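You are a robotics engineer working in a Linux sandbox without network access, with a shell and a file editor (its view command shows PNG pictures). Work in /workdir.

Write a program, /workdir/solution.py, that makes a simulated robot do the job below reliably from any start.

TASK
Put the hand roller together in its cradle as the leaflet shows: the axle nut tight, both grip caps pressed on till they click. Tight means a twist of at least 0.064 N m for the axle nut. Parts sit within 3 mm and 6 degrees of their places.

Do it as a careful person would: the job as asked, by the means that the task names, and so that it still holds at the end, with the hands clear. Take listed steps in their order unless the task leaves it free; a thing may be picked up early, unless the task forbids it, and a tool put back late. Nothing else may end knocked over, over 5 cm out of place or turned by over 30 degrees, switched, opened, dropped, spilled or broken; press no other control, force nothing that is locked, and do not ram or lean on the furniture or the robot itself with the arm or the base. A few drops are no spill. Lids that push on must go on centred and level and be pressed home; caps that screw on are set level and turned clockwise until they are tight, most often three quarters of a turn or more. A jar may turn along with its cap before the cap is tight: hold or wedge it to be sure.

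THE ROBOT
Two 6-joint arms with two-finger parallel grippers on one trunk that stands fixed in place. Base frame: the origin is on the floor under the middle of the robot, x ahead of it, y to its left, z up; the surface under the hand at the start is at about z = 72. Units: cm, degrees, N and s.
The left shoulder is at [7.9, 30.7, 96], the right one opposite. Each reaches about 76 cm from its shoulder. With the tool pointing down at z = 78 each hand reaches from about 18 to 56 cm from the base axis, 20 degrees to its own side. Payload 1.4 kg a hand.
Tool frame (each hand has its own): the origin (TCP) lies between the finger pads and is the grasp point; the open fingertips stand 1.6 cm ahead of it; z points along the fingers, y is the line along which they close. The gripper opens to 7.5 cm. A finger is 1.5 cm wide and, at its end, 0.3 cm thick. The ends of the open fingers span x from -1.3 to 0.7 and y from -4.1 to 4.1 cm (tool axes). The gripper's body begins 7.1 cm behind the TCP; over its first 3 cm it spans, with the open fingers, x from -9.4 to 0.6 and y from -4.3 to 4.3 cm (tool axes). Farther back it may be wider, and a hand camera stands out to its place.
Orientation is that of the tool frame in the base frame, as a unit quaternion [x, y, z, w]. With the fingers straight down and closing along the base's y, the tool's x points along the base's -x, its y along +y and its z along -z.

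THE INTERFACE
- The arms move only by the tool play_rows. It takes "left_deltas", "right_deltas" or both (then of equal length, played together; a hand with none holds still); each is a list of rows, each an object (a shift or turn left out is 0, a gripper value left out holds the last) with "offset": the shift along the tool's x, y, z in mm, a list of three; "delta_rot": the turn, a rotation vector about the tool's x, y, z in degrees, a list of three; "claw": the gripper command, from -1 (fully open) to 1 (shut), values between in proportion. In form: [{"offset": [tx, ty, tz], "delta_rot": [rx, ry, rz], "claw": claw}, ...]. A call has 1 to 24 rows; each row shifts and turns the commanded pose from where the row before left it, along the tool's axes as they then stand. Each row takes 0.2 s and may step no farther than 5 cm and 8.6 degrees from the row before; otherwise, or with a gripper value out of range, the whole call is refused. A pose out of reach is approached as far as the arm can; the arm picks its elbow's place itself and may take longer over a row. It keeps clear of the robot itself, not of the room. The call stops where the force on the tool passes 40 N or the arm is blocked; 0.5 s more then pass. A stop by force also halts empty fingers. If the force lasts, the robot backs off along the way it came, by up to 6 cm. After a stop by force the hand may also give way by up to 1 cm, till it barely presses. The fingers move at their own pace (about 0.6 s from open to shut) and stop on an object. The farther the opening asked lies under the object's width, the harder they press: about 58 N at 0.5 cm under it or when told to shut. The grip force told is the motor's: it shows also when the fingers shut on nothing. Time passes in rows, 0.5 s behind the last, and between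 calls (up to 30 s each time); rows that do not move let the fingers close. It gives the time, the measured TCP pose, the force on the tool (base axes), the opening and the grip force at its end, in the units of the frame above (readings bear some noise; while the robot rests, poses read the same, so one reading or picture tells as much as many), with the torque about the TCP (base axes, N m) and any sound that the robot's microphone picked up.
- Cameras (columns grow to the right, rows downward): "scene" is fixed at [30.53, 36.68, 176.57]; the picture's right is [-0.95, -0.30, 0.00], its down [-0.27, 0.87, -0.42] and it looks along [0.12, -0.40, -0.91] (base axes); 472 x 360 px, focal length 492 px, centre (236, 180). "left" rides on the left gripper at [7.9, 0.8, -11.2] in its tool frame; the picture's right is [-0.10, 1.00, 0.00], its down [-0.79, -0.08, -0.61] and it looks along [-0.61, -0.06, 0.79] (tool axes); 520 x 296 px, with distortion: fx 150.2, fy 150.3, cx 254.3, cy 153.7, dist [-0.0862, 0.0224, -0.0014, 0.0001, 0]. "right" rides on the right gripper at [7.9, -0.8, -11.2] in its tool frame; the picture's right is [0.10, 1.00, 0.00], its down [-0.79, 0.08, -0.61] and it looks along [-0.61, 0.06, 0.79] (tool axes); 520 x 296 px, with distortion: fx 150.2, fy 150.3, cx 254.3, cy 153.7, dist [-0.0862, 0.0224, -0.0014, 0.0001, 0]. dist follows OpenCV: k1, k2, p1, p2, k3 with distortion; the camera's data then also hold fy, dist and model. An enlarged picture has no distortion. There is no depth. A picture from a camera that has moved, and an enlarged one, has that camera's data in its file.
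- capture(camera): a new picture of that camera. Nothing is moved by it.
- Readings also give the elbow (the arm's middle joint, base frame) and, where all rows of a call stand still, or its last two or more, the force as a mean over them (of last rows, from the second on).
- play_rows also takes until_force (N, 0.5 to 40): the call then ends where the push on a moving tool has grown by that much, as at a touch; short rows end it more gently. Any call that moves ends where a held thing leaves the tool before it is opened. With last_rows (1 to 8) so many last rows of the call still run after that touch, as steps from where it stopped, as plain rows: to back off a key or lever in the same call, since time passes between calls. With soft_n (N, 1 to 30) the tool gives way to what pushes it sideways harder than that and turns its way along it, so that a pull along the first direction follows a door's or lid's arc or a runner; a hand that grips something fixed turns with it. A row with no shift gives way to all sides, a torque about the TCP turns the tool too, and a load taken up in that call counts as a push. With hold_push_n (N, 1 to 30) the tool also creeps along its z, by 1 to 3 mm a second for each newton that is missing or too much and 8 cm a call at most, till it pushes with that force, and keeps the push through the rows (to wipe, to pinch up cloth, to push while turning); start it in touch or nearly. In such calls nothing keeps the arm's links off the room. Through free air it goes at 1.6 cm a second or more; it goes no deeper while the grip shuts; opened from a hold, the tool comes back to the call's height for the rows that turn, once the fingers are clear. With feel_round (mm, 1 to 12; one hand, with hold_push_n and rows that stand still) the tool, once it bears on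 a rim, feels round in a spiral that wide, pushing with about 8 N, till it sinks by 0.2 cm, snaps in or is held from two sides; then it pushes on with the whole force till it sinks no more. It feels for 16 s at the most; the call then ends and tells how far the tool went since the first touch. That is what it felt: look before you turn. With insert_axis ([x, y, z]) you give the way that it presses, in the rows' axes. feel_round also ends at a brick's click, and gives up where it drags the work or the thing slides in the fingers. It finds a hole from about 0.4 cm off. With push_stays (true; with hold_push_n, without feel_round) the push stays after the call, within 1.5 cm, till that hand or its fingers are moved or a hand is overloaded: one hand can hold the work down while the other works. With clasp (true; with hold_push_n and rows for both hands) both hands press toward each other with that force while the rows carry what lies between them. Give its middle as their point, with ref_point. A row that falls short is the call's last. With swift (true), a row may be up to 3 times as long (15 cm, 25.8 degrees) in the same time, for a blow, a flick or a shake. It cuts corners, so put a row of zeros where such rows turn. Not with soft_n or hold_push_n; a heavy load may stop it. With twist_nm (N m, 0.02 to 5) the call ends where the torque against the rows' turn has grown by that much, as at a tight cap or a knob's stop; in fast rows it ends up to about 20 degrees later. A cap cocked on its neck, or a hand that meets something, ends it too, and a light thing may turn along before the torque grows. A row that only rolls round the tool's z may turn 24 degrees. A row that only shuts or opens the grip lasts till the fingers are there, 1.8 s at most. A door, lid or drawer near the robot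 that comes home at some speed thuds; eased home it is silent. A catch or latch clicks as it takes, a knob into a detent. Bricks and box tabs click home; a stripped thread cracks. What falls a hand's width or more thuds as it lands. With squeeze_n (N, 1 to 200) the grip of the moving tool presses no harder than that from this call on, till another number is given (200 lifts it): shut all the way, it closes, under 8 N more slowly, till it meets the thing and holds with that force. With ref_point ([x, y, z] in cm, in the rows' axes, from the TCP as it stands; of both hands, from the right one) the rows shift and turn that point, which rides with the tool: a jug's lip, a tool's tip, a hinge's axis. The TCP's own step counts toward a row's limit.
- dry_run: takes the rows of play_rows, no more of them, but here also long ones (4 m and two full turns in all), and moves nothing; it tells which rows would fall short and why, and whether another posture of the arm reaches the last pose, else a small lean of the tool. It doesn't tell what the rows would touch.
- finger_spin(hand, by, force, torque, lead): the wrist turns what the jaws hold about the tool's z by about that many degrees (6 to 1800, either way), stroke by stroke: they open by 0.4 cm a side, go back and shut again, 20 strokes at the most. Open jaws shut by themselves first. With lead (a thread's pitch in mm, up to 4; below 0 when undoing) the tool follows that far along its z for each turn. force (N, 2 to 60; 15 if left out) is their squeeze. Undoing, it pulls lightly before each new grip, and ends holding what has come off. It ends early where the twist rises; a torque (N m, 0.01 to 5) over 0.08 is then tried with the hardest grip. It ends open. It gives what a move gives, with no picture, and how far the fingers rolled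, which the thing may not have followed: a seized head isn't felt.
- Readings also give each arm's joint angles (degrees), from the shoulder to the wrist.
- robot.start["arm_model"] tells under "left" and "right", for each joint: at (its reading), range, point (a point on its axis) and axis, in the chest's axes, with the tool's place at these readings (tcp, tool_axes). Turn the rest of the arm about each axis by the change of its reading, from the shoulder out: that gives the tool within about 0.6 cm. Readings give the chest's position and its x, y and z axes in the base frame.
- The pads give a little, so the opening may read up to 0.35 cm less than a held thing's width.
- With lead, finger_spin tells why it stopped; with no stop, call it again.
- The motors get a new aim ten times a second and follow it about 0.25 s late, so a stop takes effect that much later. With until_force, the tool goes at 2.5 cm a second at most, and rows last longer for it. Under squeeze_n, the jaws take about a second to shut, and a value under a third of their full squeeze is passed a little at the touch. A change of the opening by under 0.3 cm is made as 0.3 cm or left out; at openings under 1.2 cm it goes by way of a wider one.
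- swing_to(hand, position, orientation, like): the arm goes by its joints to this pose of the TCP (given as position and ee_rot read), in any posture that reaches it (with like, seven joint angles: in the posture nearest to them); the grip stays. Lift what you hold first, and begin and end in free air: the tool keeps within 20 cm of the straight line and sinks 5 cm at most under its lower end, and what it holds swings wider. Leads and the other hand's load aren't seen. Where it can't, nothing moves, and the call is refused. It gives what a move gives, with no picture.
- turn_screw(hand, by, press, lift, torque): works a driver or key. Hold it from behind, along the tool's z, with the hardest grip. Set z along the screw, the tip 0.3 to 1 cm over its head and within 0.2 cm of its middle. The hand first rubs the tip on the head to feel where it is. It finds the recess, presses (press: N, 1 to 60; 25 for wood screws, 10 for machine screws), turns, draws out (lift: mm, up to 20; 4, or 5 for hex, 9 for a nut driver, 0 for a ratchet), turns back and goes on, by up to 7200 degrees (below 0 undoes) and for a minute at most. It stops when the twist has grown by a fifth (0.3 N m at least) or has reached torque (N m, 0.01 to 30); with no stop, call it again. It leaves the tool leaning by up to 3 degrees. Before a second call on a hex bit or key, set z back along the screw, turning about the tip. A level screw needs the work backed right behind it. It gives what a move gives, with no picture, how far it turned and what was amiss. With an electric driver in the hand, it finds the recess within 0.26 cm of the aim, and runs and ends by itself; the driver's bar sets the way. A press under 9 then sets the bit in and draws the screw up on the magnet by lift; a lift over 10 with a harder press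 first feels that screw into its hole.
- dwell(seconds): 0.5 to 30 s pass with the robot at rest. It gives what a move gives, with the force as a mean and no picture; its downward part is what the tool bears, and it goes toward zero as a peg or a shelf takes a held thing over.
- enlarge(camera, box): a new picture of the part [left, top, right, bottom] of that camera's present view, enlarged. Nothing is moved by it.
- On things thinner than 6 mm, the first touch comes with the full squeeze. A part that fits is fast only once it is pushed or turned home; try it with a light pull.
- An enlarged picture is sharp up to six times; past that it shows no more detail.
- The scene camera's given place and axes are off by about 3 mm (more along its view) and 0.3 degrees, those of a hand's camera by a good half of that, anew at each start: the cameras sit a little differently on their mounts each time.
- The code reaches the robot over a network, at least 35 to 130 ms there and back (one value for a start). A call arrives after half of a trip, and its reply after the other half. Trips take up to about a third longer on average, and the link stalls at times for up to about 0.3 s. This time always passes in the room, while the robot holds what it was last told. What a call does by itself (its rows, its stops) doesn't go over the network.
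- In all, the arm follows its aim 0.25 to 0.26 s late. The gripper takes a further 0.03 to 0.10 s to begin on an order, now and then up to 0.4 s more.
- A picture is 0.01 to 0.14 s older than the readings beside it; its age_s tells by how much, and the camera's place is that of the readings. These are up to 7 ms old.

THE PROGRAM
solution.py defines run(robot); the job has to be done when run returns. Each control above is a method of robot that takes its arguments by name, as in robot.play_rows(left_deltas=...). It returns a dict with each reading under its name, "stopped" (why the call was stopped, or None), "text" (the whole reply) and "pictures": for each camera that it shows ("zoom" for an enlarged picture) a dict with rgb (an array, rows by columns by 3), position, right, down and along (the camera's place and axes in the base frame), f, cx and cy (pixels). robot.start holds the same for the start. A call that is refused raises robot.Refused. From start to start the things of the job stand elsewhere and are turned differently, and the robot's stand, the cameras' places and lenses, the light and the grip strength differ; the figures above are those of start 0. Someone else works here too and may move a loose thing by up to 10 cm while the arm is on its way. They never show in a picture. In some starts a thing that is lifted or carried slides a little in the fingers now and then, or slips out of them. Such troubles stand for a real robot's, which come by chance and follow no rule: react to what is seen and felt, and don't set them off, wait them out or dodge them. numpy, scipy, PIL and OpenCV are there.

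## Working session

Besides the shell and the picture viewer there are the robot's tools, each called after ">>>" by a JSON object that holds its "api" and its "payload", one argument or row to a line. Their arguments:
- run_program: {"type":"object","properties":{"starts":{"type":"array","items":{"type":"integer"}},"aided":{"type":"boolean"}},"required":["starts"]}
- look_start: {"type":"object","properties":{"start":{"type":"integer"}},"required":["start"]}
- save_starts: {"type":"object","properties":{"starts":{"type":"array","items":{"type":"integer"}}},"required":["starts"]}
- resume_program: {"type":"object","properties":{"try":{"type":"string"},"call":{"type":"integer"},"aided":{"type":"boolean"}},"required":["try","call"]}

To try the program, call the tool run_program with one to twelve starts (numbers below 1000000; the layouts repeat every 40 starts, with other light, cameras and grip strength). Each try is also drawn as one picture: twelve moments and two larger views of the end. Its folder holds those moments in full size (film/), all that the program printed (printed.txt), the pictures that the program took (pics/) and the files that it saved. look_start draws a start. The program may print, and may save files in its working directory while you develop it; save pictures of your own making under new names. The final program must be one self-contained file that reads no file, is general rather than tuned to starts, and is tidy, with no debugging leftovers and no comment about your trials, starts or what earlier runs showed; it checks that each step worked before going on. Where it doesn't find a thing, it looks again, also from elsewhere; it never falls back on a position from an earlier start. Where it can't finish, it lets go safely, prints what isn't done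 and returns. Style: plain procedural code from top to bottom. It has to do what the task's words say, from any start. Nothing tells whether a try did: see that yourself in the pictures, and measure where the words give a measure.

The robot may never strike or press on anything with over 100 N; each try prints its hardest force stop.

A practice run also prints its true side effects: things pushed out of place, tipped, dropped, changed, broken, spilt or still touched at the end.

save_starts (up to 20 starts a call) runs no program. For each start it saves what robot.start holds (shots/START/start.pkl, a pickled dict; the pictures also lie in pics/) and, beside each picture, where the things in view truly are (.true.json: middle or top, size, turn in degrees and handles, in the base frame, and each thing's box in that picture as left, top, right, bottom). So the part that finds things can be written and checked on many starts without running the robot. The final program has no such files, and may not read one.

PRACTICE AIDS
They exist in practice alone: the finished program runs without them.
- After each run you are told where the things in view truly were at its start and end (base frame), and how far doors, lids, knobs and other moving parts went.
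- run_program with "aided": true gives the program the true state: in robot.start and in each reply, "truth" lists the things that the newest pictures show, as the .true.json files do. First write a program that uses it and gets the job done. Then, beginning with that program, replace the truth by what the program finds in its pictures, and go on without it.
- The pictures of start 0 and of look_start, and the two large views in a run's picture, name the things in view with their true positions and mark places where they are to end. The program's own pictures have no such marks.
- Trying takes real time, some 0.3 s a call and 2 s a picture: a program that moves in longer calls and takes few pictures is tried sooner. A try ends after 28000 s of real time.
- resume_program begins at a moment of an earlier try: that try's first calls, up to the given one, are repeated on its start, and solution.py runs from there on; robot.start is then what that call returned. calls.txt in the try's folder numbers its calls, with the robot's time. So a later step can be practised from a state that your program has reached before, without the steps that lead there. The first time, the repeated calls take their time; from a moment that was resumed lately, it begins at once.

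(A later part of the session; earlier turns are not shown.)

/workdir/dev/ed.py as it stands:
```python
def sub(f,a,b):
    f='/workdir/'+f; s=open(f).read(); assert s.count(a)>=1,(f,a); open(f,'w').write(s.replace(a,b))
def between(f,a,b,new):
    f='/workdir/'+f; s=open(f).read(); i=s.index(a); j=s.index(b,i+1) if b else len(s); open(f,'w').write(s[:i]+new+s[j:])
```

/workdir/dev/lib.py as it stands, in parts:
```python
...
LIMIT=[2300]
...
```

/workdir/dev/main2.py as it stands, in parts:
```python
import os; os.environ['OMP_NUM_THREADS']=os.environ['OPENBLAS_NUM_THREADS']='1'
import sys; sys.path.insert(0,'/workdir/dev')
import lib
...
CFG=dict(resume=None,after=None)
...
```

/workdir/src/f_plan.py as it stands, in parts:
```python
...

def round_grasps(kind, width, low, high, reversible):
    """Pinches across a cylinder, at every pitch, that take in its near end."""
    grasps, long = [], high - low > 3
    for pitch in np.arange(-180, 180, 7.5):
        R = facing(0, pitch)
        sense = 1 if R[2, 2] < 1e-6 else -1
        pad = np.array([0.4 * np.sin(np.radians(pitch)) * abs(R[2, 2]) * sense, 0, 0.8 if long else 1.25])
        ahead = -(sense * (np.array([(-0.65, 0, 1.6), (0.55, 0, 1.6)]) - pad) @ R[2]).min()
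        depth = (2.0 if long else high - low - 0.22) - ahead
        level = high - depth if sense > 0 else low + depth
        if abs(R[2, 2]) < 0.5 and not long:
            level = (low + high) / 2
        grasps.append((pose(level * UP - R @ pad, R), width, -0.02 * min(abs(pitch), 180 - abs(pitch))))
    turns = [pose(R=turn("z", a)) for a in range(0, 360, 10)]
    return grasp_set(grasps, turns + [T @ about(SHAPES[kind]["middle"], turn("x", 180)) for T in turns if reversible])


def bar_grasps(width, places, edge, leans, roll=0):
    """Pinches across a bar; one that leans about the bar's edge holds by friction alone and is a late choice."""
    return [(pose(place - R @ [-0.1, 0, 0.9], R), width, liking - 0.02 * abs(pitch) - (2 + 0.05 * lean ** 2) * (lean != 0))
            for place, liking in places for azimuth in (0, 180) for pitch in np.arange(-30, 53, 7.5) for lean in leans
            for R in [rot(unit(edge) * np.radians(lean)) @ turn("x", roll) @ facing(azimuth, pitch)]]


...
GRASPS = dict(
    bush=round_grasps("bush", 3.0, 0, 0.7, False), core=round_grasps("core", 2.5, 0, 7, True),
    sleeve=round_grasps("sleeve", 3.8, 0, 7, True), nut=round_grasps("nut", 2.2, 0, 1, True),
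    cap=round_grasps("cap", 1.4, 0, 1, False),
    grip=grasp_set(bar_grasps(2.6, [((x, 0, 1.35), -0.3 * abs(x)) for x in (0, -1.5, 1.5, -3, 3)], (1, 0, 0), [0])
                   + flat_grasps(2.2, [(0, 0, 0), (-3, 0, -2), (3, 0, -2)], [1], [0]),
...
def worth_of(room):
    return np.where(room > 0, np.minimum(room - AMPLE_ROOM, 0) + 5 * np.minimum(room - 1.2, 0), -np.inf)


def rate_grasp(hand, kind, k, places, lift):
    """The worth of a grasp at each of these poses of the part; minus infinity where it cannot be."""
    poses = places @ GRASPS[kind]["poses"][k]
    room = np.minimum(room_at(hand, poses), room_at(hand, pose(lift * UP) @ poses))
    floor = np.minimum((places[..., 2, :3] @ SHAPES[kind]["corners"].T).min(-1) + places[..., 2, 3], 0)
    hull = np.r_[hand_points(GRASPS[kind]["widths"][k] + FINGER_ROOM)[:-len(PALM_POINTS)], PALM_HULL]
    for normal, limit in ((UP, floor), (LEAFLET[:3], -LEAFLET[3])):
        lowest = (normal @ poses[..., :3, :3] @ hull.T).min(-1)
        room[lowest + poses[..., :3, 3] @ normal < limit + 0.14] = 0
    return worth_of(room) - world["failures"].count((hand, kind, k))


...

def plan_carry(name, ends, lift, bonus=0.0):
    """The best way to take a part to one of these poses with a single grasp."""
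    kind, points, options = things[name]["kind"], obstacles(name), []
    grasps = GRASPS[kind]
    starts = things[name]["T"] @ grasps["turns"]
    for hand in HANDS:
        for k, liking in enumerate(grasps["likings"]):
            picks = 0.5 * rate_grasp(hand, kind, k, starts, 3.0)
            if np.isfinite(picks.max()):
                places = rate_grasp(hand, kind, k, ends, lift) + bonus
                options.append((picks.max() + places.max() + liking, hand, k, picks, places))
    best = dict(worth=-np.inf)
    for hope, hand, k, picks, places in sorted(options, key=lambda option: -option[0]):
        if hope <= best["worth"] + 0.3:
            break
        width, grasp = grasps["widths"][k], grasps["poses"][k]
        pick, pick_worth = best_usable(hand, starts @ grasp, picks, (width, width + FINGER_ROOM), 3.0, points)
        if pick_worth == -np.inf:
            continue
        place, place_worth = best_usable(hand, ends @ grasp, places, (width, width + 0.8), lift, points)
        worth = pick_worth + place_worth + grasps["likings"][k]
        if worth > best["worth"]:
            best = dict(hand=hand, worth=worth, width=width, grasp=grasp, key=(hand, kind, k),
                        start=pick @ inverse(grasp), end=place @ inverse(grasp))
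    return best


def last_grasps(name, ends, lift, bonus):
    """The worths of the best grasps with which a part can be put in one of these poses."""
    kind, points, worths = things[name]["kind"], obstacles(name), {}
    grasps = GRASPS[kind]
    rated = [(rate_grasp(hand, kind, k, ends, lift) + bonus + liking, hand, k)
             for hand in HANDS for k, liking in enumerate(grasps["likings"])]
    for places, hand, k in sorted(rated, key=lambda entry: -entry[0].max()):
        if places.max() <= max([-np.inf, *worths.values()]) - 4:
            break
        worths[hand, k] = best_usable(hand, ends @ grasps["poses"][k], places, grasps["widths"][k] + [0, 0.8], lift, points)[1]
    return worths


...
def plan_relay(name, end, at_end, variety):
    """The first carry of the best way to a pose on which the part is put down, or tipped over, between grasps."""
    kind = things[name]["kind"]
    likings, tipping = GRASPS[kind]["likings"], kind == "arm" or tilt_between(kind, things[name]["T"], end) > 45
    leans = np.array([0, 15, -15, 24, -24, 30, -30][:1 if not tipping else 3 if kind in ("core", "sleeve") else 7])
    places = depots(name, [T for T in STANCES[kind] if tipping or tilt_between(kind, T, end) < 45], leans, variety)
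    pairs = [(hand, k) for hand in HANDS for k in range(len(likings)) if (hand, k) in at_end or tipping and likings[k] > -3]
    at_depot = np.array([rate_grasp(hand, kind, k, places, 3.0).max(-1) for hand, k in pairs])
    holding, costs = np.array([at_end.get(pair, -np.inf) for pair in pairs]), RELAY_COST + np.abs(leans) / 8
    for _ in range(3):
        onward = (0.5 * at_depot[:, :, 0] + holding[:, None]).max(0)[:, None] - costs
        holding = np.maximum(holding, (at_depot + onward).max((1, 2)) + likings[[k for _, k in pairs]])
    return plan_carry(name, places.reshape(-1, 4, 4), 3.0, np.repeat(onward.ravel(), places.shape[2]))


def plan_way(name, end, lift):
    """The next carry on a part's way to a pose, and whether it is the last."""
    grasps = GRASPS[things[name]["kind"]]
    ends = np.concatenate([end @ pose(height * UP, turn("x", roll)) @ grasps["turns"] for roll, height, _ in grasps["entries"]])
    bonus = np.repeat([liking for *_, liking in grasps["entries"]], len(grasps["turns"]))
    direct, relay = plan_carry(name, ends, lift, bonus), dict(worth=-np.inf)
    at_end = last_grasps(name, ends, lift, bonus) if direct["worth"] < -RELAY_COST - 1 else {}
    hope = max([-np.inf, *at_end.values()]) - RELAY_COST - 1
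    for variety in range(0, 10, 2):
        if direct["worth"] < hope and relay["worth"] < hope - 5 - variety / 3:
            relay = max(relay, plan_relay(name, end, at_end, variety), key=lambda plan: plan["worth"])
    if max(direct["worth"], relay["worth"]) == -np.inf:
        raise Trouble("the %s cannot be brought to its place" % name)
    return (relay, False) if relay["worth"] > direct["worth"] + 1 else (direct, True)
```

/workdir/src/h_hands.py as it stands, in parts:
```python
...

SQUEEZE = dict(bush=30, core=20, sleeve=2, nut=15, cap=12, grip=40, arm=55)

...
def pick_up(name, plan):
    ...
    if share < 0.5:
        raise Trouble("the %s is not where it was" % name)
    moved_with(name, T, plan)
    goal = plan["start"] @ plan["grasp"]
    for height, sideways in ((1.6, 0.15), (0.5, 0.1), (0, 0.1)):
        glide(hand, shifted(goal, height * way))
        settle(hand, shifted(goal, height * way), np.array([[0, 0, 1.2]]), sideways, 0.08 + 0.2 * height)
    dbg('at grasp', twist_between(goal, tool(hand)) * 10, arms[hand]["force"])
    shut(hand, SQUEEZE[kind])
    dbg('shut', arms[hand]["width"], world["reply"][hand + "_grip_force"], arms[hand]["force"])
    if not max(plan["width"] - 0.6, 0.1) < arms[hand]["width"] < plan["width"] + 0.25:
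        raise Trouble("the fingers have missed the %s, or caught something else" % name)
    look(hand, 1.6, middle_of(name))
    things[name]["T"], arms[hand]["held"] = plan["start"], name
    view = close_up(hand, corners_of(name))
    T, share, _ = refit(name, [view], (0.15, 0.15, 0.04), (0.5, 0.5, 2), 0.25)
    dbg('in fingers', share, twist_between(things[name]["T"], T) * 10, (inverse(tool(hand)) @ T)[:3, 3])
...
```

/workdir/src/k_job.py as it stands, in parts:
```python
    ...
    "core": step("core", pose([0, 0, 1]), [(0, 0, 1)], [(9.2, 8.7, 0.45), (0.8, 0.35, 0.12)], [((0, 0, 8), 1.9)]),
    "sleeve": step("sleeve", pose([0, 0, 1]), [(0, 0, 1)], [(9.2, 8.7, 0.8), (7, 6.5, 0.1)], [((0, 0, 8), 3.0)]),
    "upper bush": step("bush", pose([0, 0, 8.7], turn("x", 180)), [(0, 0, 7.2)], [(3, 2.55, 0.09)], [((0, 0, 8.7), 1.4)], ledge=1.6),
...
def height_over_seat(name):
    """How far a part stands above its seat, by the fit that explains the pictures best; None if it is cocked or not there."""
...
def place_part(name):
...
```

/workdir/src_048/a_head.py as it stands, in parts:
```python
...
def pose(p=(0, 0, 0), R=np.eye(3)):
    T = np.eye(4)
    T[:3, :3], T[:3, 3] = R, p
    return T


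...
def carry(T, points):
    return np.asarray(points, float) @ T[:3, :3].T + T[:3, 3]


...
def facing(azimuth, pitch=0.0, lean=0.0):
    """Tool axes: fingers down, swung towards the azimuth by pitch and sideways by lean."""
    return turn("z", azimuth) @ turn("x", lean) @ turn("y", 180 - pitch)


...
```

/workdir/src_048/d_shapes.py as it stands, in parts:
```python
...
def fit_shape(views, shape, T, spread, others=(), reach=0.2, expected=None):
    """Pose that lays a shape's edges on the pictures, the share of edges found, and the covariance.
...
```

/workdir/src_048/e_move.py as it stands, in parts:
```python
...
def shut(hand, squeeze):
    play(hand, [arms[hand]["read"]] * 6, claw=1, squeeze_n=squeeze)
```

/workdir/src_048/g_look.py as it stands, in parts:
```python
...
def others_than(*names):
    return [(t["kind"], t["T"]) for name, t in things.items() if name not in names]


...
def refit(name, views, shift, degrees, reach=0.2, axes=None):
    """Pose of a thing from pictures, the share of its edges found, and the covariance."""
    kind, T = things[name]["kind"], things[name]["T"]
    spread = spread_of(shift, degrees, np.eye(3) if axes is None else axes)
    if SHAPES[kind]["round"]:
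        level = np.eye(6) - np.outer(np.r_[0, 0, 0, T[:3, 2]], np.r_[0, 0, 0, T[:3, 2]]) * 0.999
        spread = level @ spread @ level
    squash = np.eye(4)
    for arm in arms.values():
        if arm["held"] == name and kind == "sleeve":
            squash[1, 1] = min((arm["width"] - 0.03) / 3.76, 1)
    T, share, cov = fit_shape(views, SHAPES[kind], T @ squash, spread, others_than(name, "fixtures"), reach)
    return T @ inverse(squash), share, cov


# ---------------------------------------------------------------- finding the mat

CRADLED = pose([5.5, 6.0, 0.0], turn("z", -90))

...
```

View /workdir/pics/a.png

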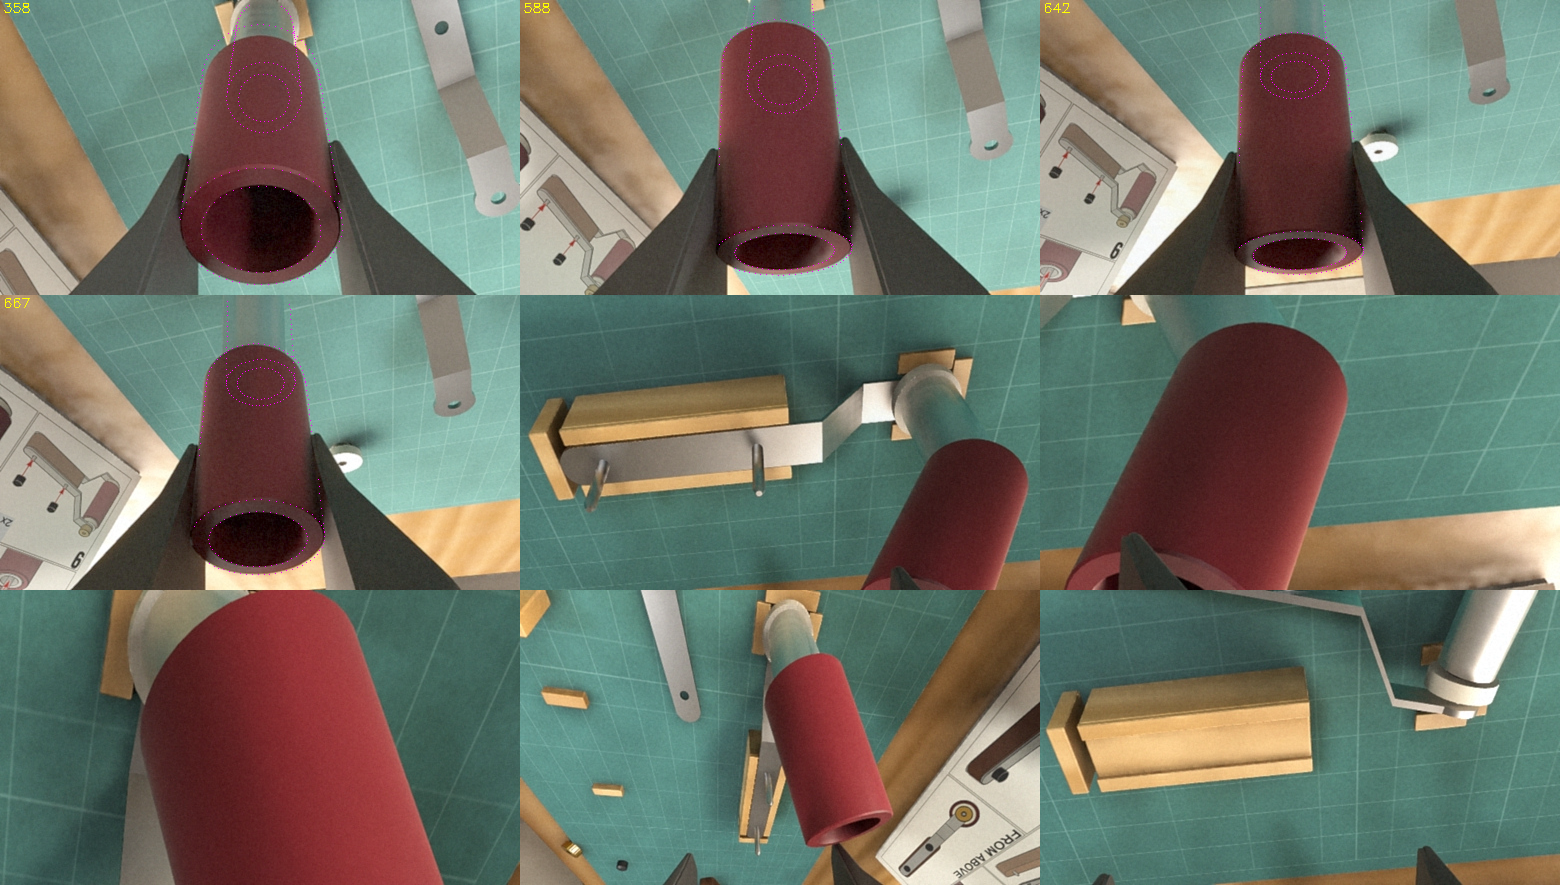

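```bash
cd /workdir; cat > /tmp/e8.py <<'E'
import sys; sys.path.insert(0,'/workdir/dev')
from ed import *
f='src/f_plan.py'
sub(f,'''def round_grasps(kind, width, low, high, reversible):''','''def round_grasps(kind, width, low, high, reversible, more=()):''')
sub(f,'''    grasps, long = [], high - low > 3
''','''    grasps, long = list(more), high - low > 3
''')
sub(f,'''def bar_grasps(''','''def wall_grasps(inner, outer, top, chord=1.8):
    """Pinches on a tube's wall, which leave it round: one finger goes into the bore until it is as wide as the chord."""
    grasps, width = [], outer - np.sqrt(inner ** 2 - chord ** 2 / 4)
    edges = np.array([(0.55, 0, 1.6), (0.55, 0, -1.2)]), np.array([(-0.65, 0, 1.6), (-3.85, 0, -1.2)])
    for pitch in np.arange(0, 53, 7.5):
        R, levels = facing(0, pitch), np.arange(-2, 1, 0.01)
        sides = np.array([np.interp(levels, edge @ R[2], edge @ R[0]) for edge in edges])
        k = np.argmax(np.ptp(sides, axis=0) > chord)
        grasps += [(pose([-sides[:, k].mean(), side * (outer - width / 2), top - levels[k]], R), width, -0.03 * abs(pitch - 25))
                   for side in (1, -1)]
    return grasps


def bar_grasps(''')
sub(f,'''sleeve=round_grasps("sleeve", 3.8, 0, 7, True), nut=round_grasps("nut", 2.2, 0, 1, True),
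    cap=round_grasps("cap", 1.4, 0, 1, False),''','''sleeve=round_grasps("sleeve", 3.8, 0, 7, True, wall_grasps(1.38, 1.88, 7)),
    nut=round_grasps("nut", 2.2, 0, 1, True), cap=round_grasps("cap", 1.4, 0, 1, False),''')
sub(f,'''def rate_grasp(''','''def squashes(kind, width):
    return kind == "sleeve" and width > 2


def rate_grasp(''')
sub(f,'''    return worth_of(room) - world["failures"]''','''    if kind == "sleeve" and not squashes(kind, GRASPS[kind]["widths"][k]):
        room[places[..., 2, 2] < 0.9] = 0
    return worth_of(room) - world["failures"]''')
sub(f,'''def plan_carry(name, ends, lift, bonus=0.0):''','''def plan_carry(name, ends, lift, bonus, last):''')
sub(f,'''            if np.isfinite(picks.max()):
''','''            if np.isfinite(picks.max()) and not (last and squashes(kind, grasps["widths"][k])):
''')
sub(f,'''for k, liking in enumerate(grasps["likings"])]
''','''for k, liking in enumerate(grasps["likings"]) if not squashes(kind, grasps["widths"][k])]
''')
sub(f,'''places.shape[2]))''','''places.shape[2]), False)''')
sub(f,'''plan_carry(name, ends, lift, bonus), dict''','''plan_carry(name, ends, lift, bonus, True), dict''')
f='src/h_hands.py'
sub(f,'sleeve=2,','sleeve=30,')
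sub(f,'''shut(hand, SQUEEZE[kind])''','''shut(hand, 3 if squashes(kind, plan["width"]) else SQUEEZE[kind])''')
f='src/g_look.py'
between(f,'''    squash = np.eye(4)''','''

# ---------------------------------------------------------------- finding the mat''','''    return fit_shape(views, SHAPES[kind], T, spread, others_than(name, "fixtures"), reach)
''')
f='src/k_job.py'
sub(f,'''[((0, 0, 8), 3.0)]),''','''[((0, 0, 8), 3.0)], 3.6),''')
E
python3 /tmp/e8.py; cd dev; python3 -c "
from lib import *
for T,w,l in wall_grasps(1.38,1.88,7)[::2]: print(T[:3,2],T[:3,3],round(w,2),'depth',7-carry(T,FINGER[0]*[1,0,1])[:,2].min())
"; timeout 300 python3 t_mc.py start 16 sleeve; timeout 200 python3 t_flip.py 4 sleeve:1; cd ..; cat > solution.py <<'E'
import sys; sys.path.insert(0,'/workdir/dev')
from main2 import *
LIMIT[0]=520
CFG['resume']=('048_start67',219)
def go():
    lib.place_part('sleeve'); print(lib.height_over_seat('sleeve'))
CFG['after']=go
E
```

```text
[ 0.  0. -1.] [-0.35  1.46  8.07] 0.83 depth 0.5300000000000011
[ 0.13  0.   -0.99] [-0.47  1.46  7.91] 0.83 depth 0.7481011839191254
[ 0.26  0.   -0.97] [-0.54  1.46  7.78] 0.83 depth 0.907831796868896
[ 0.38  0.   -0.92] [-0.59  1.46  7.67] 0.83 depth 1.0186831398188598
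[ 0.5   0.   -0.87] [-0.62  1.46  7.6 ] 0.83 depth 1.060640646055103
[ 0.61  0.   -0.79] [-0.65  1.46  7.57] 0.83 depth 1.0341841304207744
[ 0.71  0.   -0.71] [-0.69  1.46  7.57] 0.83 depth 0.9502795795510792
[ 0.79  0.   -0.61] [-0.76  1.46  7.58] 0.83 depth 0.8303626235741337
sleeve hops [15  1] none 0 worst worth [np.float64(-1.2), np.float64(-1.1), np.float64(-1.0)] t 0.9
sleeve 1 57.5 8 [('l', -4.9, -0.71, -0.71, 1.0), ('l', -1.0, -0.71, -0.71, 1.0)] 9
sleeve 1 47.5 3 [('r', -4.3, -0.7, -0.71, 1.0), ('l', -0.4, -0.92, -0.92, 1.0)] 11
sleeve 1 57.5 -2 [('l', -5.1, -0.7, -0.71, 1.0), ('l', -1.2, -0.61, -0.61, 1.0)] 7
sleeve 1 52.5 -7 [('r', -4.9, -0.7, -0.71, 1.0), ('l', -1.0, -0.71, -0.71, 1.0)] 8
```

```bash
cd /workdir; cat solution.py; wc -l src/*; ls runs | tail -15; cat dev/main2.py
```

```text
import sys; sys.path.insert(0,'/workdir/dev')
from main2 import *
LIMIT[0]=520
CFG['resume']=('048_start67',219)
def go():
    lib.place_part('sleeve'); print(lib.height_over_seat('sleeve'))
CFG['after']=go
    90 src/a_head.py
   193 src/b_arm.py
   217 src/c_grid.py
   270 src/d_shapes.py
   183 src/e_move.py
   225 src/f_plan.py
   156 src/g_look.py
   220 src/g_search.py
   389 src/h_hands.py
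    72 src/i_nut.py
   195 src/k_job.py
  2210 total
047_start26
047_start27
047_start28
047_start29
048_start21
048_start23
048_start25
048_start48
048_start49
048_start61
048_start63
048_start65
048_start67
048_start69
049_start67
import os; os.environ['OMP_NUM_THREADS']=os.environ['OPENBLAS_NUM_THREADS']='1'
import sys; sys.path.insert(0,'/workdir/dev')
import lib
from lib import *
import traceback,resource
CFG=dict(resume=None,after=None)
whole=lib.run
_fit=lib.fit_part
def fit_part(n):
    if n not in CFG.get('skip',()): _fit(n)
lib.fit_part=fit_part
def run(robot):
    t=time.time()
    try:
        if CFG['resume']:
            restore(robot,*CFG['resume'])
            if CFG['after']: CFG['after']()
            else:
                for n in STEPS:
                    if n not in world['fitted']: fit_part(n)
                withdraw()
        else: whole(Counted(robot))
    except Exception: traceback.print_exc(file=sys.stdout,limit=-4)
    print('REAL %.0f CPU %.0f MEM %d'%(time.time()-t,time.process_time(),resource.getrusage(0).ru_maxrss//1000))
    save(); print(' \n'*1200)
```

```bash
cd /workdir; cat src/k_job.py
```

```text
# ---------------------------------------------------------------- the leaflet's steps
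# Seats are in the frame's own axes.  A gate is a height over the seat at which a
# hole meets something, a height at which it has passed that, and its play there.
# A press is a point of the seated part with the fingers' opening for it.

def step(kind, seat, holes, gates, presses, stop=0.1, ledge=99.0):
    return dict(kind=kind, seat=seat, holes=carry(inverse(seat), holes), gates=gates, stop=stop, ledge=ledge,
                presses=[(carry(inverse(seat), point), width) for point, width in presses])


def cap_step(x):
    return step("cap", pose([x, 0, 5.9]), [(x, 0, 5.9)], [(0.9, 0.55, 0.12)], [((x, 0, 7.1), 0)])


STEPS = {
    "lower bush": step("bush", pose([0, 0, 0.3]), [(0, 0, 0.3)], [(9.9, 9.45, 0.09)], [((0, 0, 1), 2.0)], 2.4, 8.5),
    "core": step("core", pose([0, 0, 1]), [(0, 0, 1)], [(9.2, 8.7, 0.45), (0.8, 0.35, 0.12)], [((0, 0, 8), 1.9)]),
    "sleeve": step("sleeve", pose([0, 0, 1]), [(0, 0, 1)], [(9.2, 8.7, 0.8), (7, 6.5, 0.1)], [((0, 0, 8), 3.0)], 3.6),
    "upper bush": step("bush", pose([0, 0, 8.7], turn("x", 180)), [(0, 0, 7.2)], [(3, 2.55, 0.09)], [((0, 0, 8.7), 1.4)], ledge=1.6),
    "grip": step("grip", pose([11.2, 0, 3.4]), [(x, 0, 3.4) for x in PIN_AT], [(3.4, 2.9, 0.12)], [((11.2, 0, 5.6), 0)], ledge=2.6),
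    "arm": step("arm", pose([0, 0, 5.6]), [(0, 0, 8.7)] + [(x, 0, 5.6) for x in PIN_AT], [(1.5, 0.75, 0.12)],
                [((0, 0, 9), 1.2), ((11.2, 0, 5.9), 0)]),
    "nut": step("nut", pose([0, 0, 9]), [(0, 0, 9)], [(1.2, 0.8, 0.1)], [], 0.55),
    "near cap": cap_step(PIN_AT[0]),
    "far cap": cap_step(PIN_AT[1])}


def seat_of(name):
    seat = things["frame"]["T"] @ STEPS[name]["seat"]
    if name == "sleeve":
        ends = carry(things["core"]["T"], [(0, 0, 0), (0, 0, 7)])
        return shifted(seat, (ends[ends[:, 2].argmax()] - carry(seat, 7 * UP)) * [1, 1, 0])
    return seat


def inspect_frame():
    """Measures the frame anew, and gives the close pictures taken."""
    tips = [carry(things["frame"]["T"], drum(1.0, z - 1.5, z + 0.5, x)) for x, z in [(0, AXLE_TOP)] + [(x, PIN_TOP) for x in PIN_AT]]
    shares = []
    for distance in (22, 25, 19):
        views = [view for view in two_views(corners_of("frame"), *tips, distance=distance) if "fixed" not in view]
        was = things["frame"]["T"]
        for reach in (0.2,) if world["fitted"] else (0.4, 0.2):
            things["frame"]["T"], share, _ = refit("frame", views, (0.1, 0.1, 0.03), (0.2, 0.5, 0.5), reach)
        dbg('frame', share, show(things["frame"]["T"]))
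        dbg_keep(views[0], 'two', 'frame', things["frame"]["T"])
        shares.append(share)
        if share > 0.5:
            break
        things["frame"]["T"] = was if share < 0.35 else things["frame"]["T"]
    if max(shares) < 0.22:
        raise Trouble("the frame is not seen in its cradle")
    return views


def height_over_seat(name):
    """How far a part stands above its seat, by the fit that explains the pictures best; None if it is cocked or not there."""
    step, fits = STEPS[name], []
    things[name] = dict(kind=step["kind"], T=things["frame"]["T"] @ step["seat"])
    views = inspect_frame()
    seat = things["frame"]["T"] @ step["seat"]
    level = [shifted(seat, height * UP) for height in [*np.arange(0, 1.7, 0.2), step["ledge"]]]
    cocked = [twisted(seat, np.r_[0, 0, height, lean], carry(seat, step["holes"])[0] + 0.3 * UP)
              for height in (step["gates"][0][1], step["ledge"]) for lean in ring(0.3, 0, n=8)[1:]]
    for guesses in (level, cocked):
        for T in guesses if all(share < 0.65 for share, _ in fits) else []:
            things[name]["T"] = T
            fits.append(refit(name, views, 0.12, 2 if guesses is level else 6, 0.25)[1::-1])
    share, T = best_of(fits)
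    miss = carry(T, step["holes"]) - carry(seat, step["holes"])
    things[name]["T"] = T
    dbg('seated', name, np.array([f[0] for f in fits]), miss.ravel(), angle_between(T[:3, 2], seat[:3, 2]))
    dbg_keep(views[1 + (name == 'near cap') + 2 * (name == 'far cap')], 'seat', name, things[name]["T"])
    dbg_keep(views[5 + (name == 'near cap') + 2 * (name == 'far cap')], 'seat', name, things[name]["T"])
    if share < 0.5 or np.abs(miss[:, :2]).max() > 0.35:
        del things[name]
        return None
    return None if angle_between(T[:3, 2], seat[:3, 2]) > 12 and miss[:, 2].max() > 0.3 else miss[:, 2].max()


def lies_on_frame(name):
    """Whether a part that was not seen elsewhere is on the frame, ready to be pressed or turned home."""
    if name in things and np.linalg.norm((things[name]["T"] - seat_of(name))[:2, 3]) > 3:
        return False
    height = height_over_seat(name)
    return height is not None and height < STEPS[name]["ledge"] - 0.3


def fetch(name):
    """Takes a loose part, regrasping it on the mat if need be; gives the hand and the pose in which to let it go."""
    step = STEPS[name]
    for _ in range(5):
        locate(name)
        plan, last = plan_way(name, shifted(seat_of(name), step["stop"] * UP), step["gates"][0][0] + 1.6 - step["stop"])
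        dbg('PLAN', name, last, plan["hand"], plan["worth"], (plan["start"] @ plan["grasp"])[:3, 2], (plan["end"] @ plan["grasp"])[:3, 2], plan["end"][:3, 3])
        pick_up(name, plan)
        if last:
            return plan["hand"], plan["end"]
        put_down(plan["hand"], plan["end"])
    raise Trouble("the %s cannot be gripped as it has to be" % name)


def place_part(name):
    step = STEPS[name]
    hand, end = fetch(name)
    middle = SHAPES[step["kind"]]["middle"]
    stop = (carry(end, middle) - carry(seat_of(name), middle))[2]
    seat, world["clicks"] = shifted(end, -stop * UP), 0
    put_on(hand, seat, carry(inverse(seat) @ seat_of(name), step["holes"]), step["gates"], stop)
    slide_home(hand, seat, step["ledge"])
    let_go(hand, max(2.5, 11.5 - tool(hand)[2, 3]))


def press_home(name):
    """Presses a part ever harder until it is seen on its seat, a cap until it has clicked as well."""
    step = STEPS[name]
    is_cap, aside = step["kind"] == "cap", np.zeros(3)
    forces = dict(cap=(28, 32, 36), bush=(24, 28, 32)).get(step["kind"], (12, 20, 28))
    for count, most in enumerate((*forces, None)):
        height = height_over_seat(name)
        if height is None or count and height > step["ledge"] - 0.3:
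            break
        if (world["clicks"] and height < 0.35) if is_cap else height < 0.15:
            return
        for point, width in step["presses"] if most else []:
            aside -= 0.2 * press(name, carry(things[name]["T"], point) + aside, width, most)
    raise Trouble("the %s is not down on its seat" % name)


def tighten_nut():
    """Turns the nut until it has resisted with a tight nut's twist and is seen on its seat."""
    resisted = False
    for tries_left in (3, 2, 1, 0):
        height = height_over_seat("nut")
        if height is not None and resisted and height < 0.2:
            return
        if height is None or not tries_left:
            raise Trouble("the nut is not tight")
        resisted = run_nut_down(max(height, 0))


def fit_part(name):
    """Carries out one step, going on from where things then are after each mishap."""
    for attempt in range(7):
        dbg_checkpoint(name)
        try:
            if attempt:
                free_hands()
            afresh = attempt == 0 or attempt % 3 == 0 and name in things and name != "nut"
            if afresh or not lies_on_frame(name):
                if attempt:
                    inspect_frame()
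                place_part(name)
            if name == "nut":
                tighten_nut()
            else:
                press_home(name)
            world["fitted"].append(name)
            return
        except world["mishaps"] as trouble:
            print("Trying again:", trouble)
            world["failures"].append(world.pop("grasp", None))
    raise Trouble("the %s could not be fitted" % name)


def drop_off():
    """Lets go of what is still held, as low as it can be brought."""
    for hand in HANDS:
        if arms[hand]["held"]:
            lowest = carry(tool(hand), body_points(hand))[:, 2].min()
            lower(hand, shifted(tool(hand), -lowest * UP), np.zeros((1, 3)), 0, 0.6)
            let_go(hand, 6)


def withdraw():
    for action, *hand in ((free_hands,), (drop_off,), (park, "left"), (park, "right")):
        try:
            action(*hand)
        except world["mishaps"] as trouble:
            print("While taking the hands away:", trouble)


def run(robot):
    wake(robot)
    try:
        find_mat()
        search(overview(0), list(STEPS))
        inspect_frame()
        for name in STEPS:
            fit_part(name)
    except world["mishaps"] as trouble:
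        print("Giving up:", trouble)
    withdraw()
    left = [name for name in STEPS if name not in world["fitted"]]
    print("Not done: " + ", ".join(left) if left else "The roller is together, its nut tight and both caps clicked on.")
```

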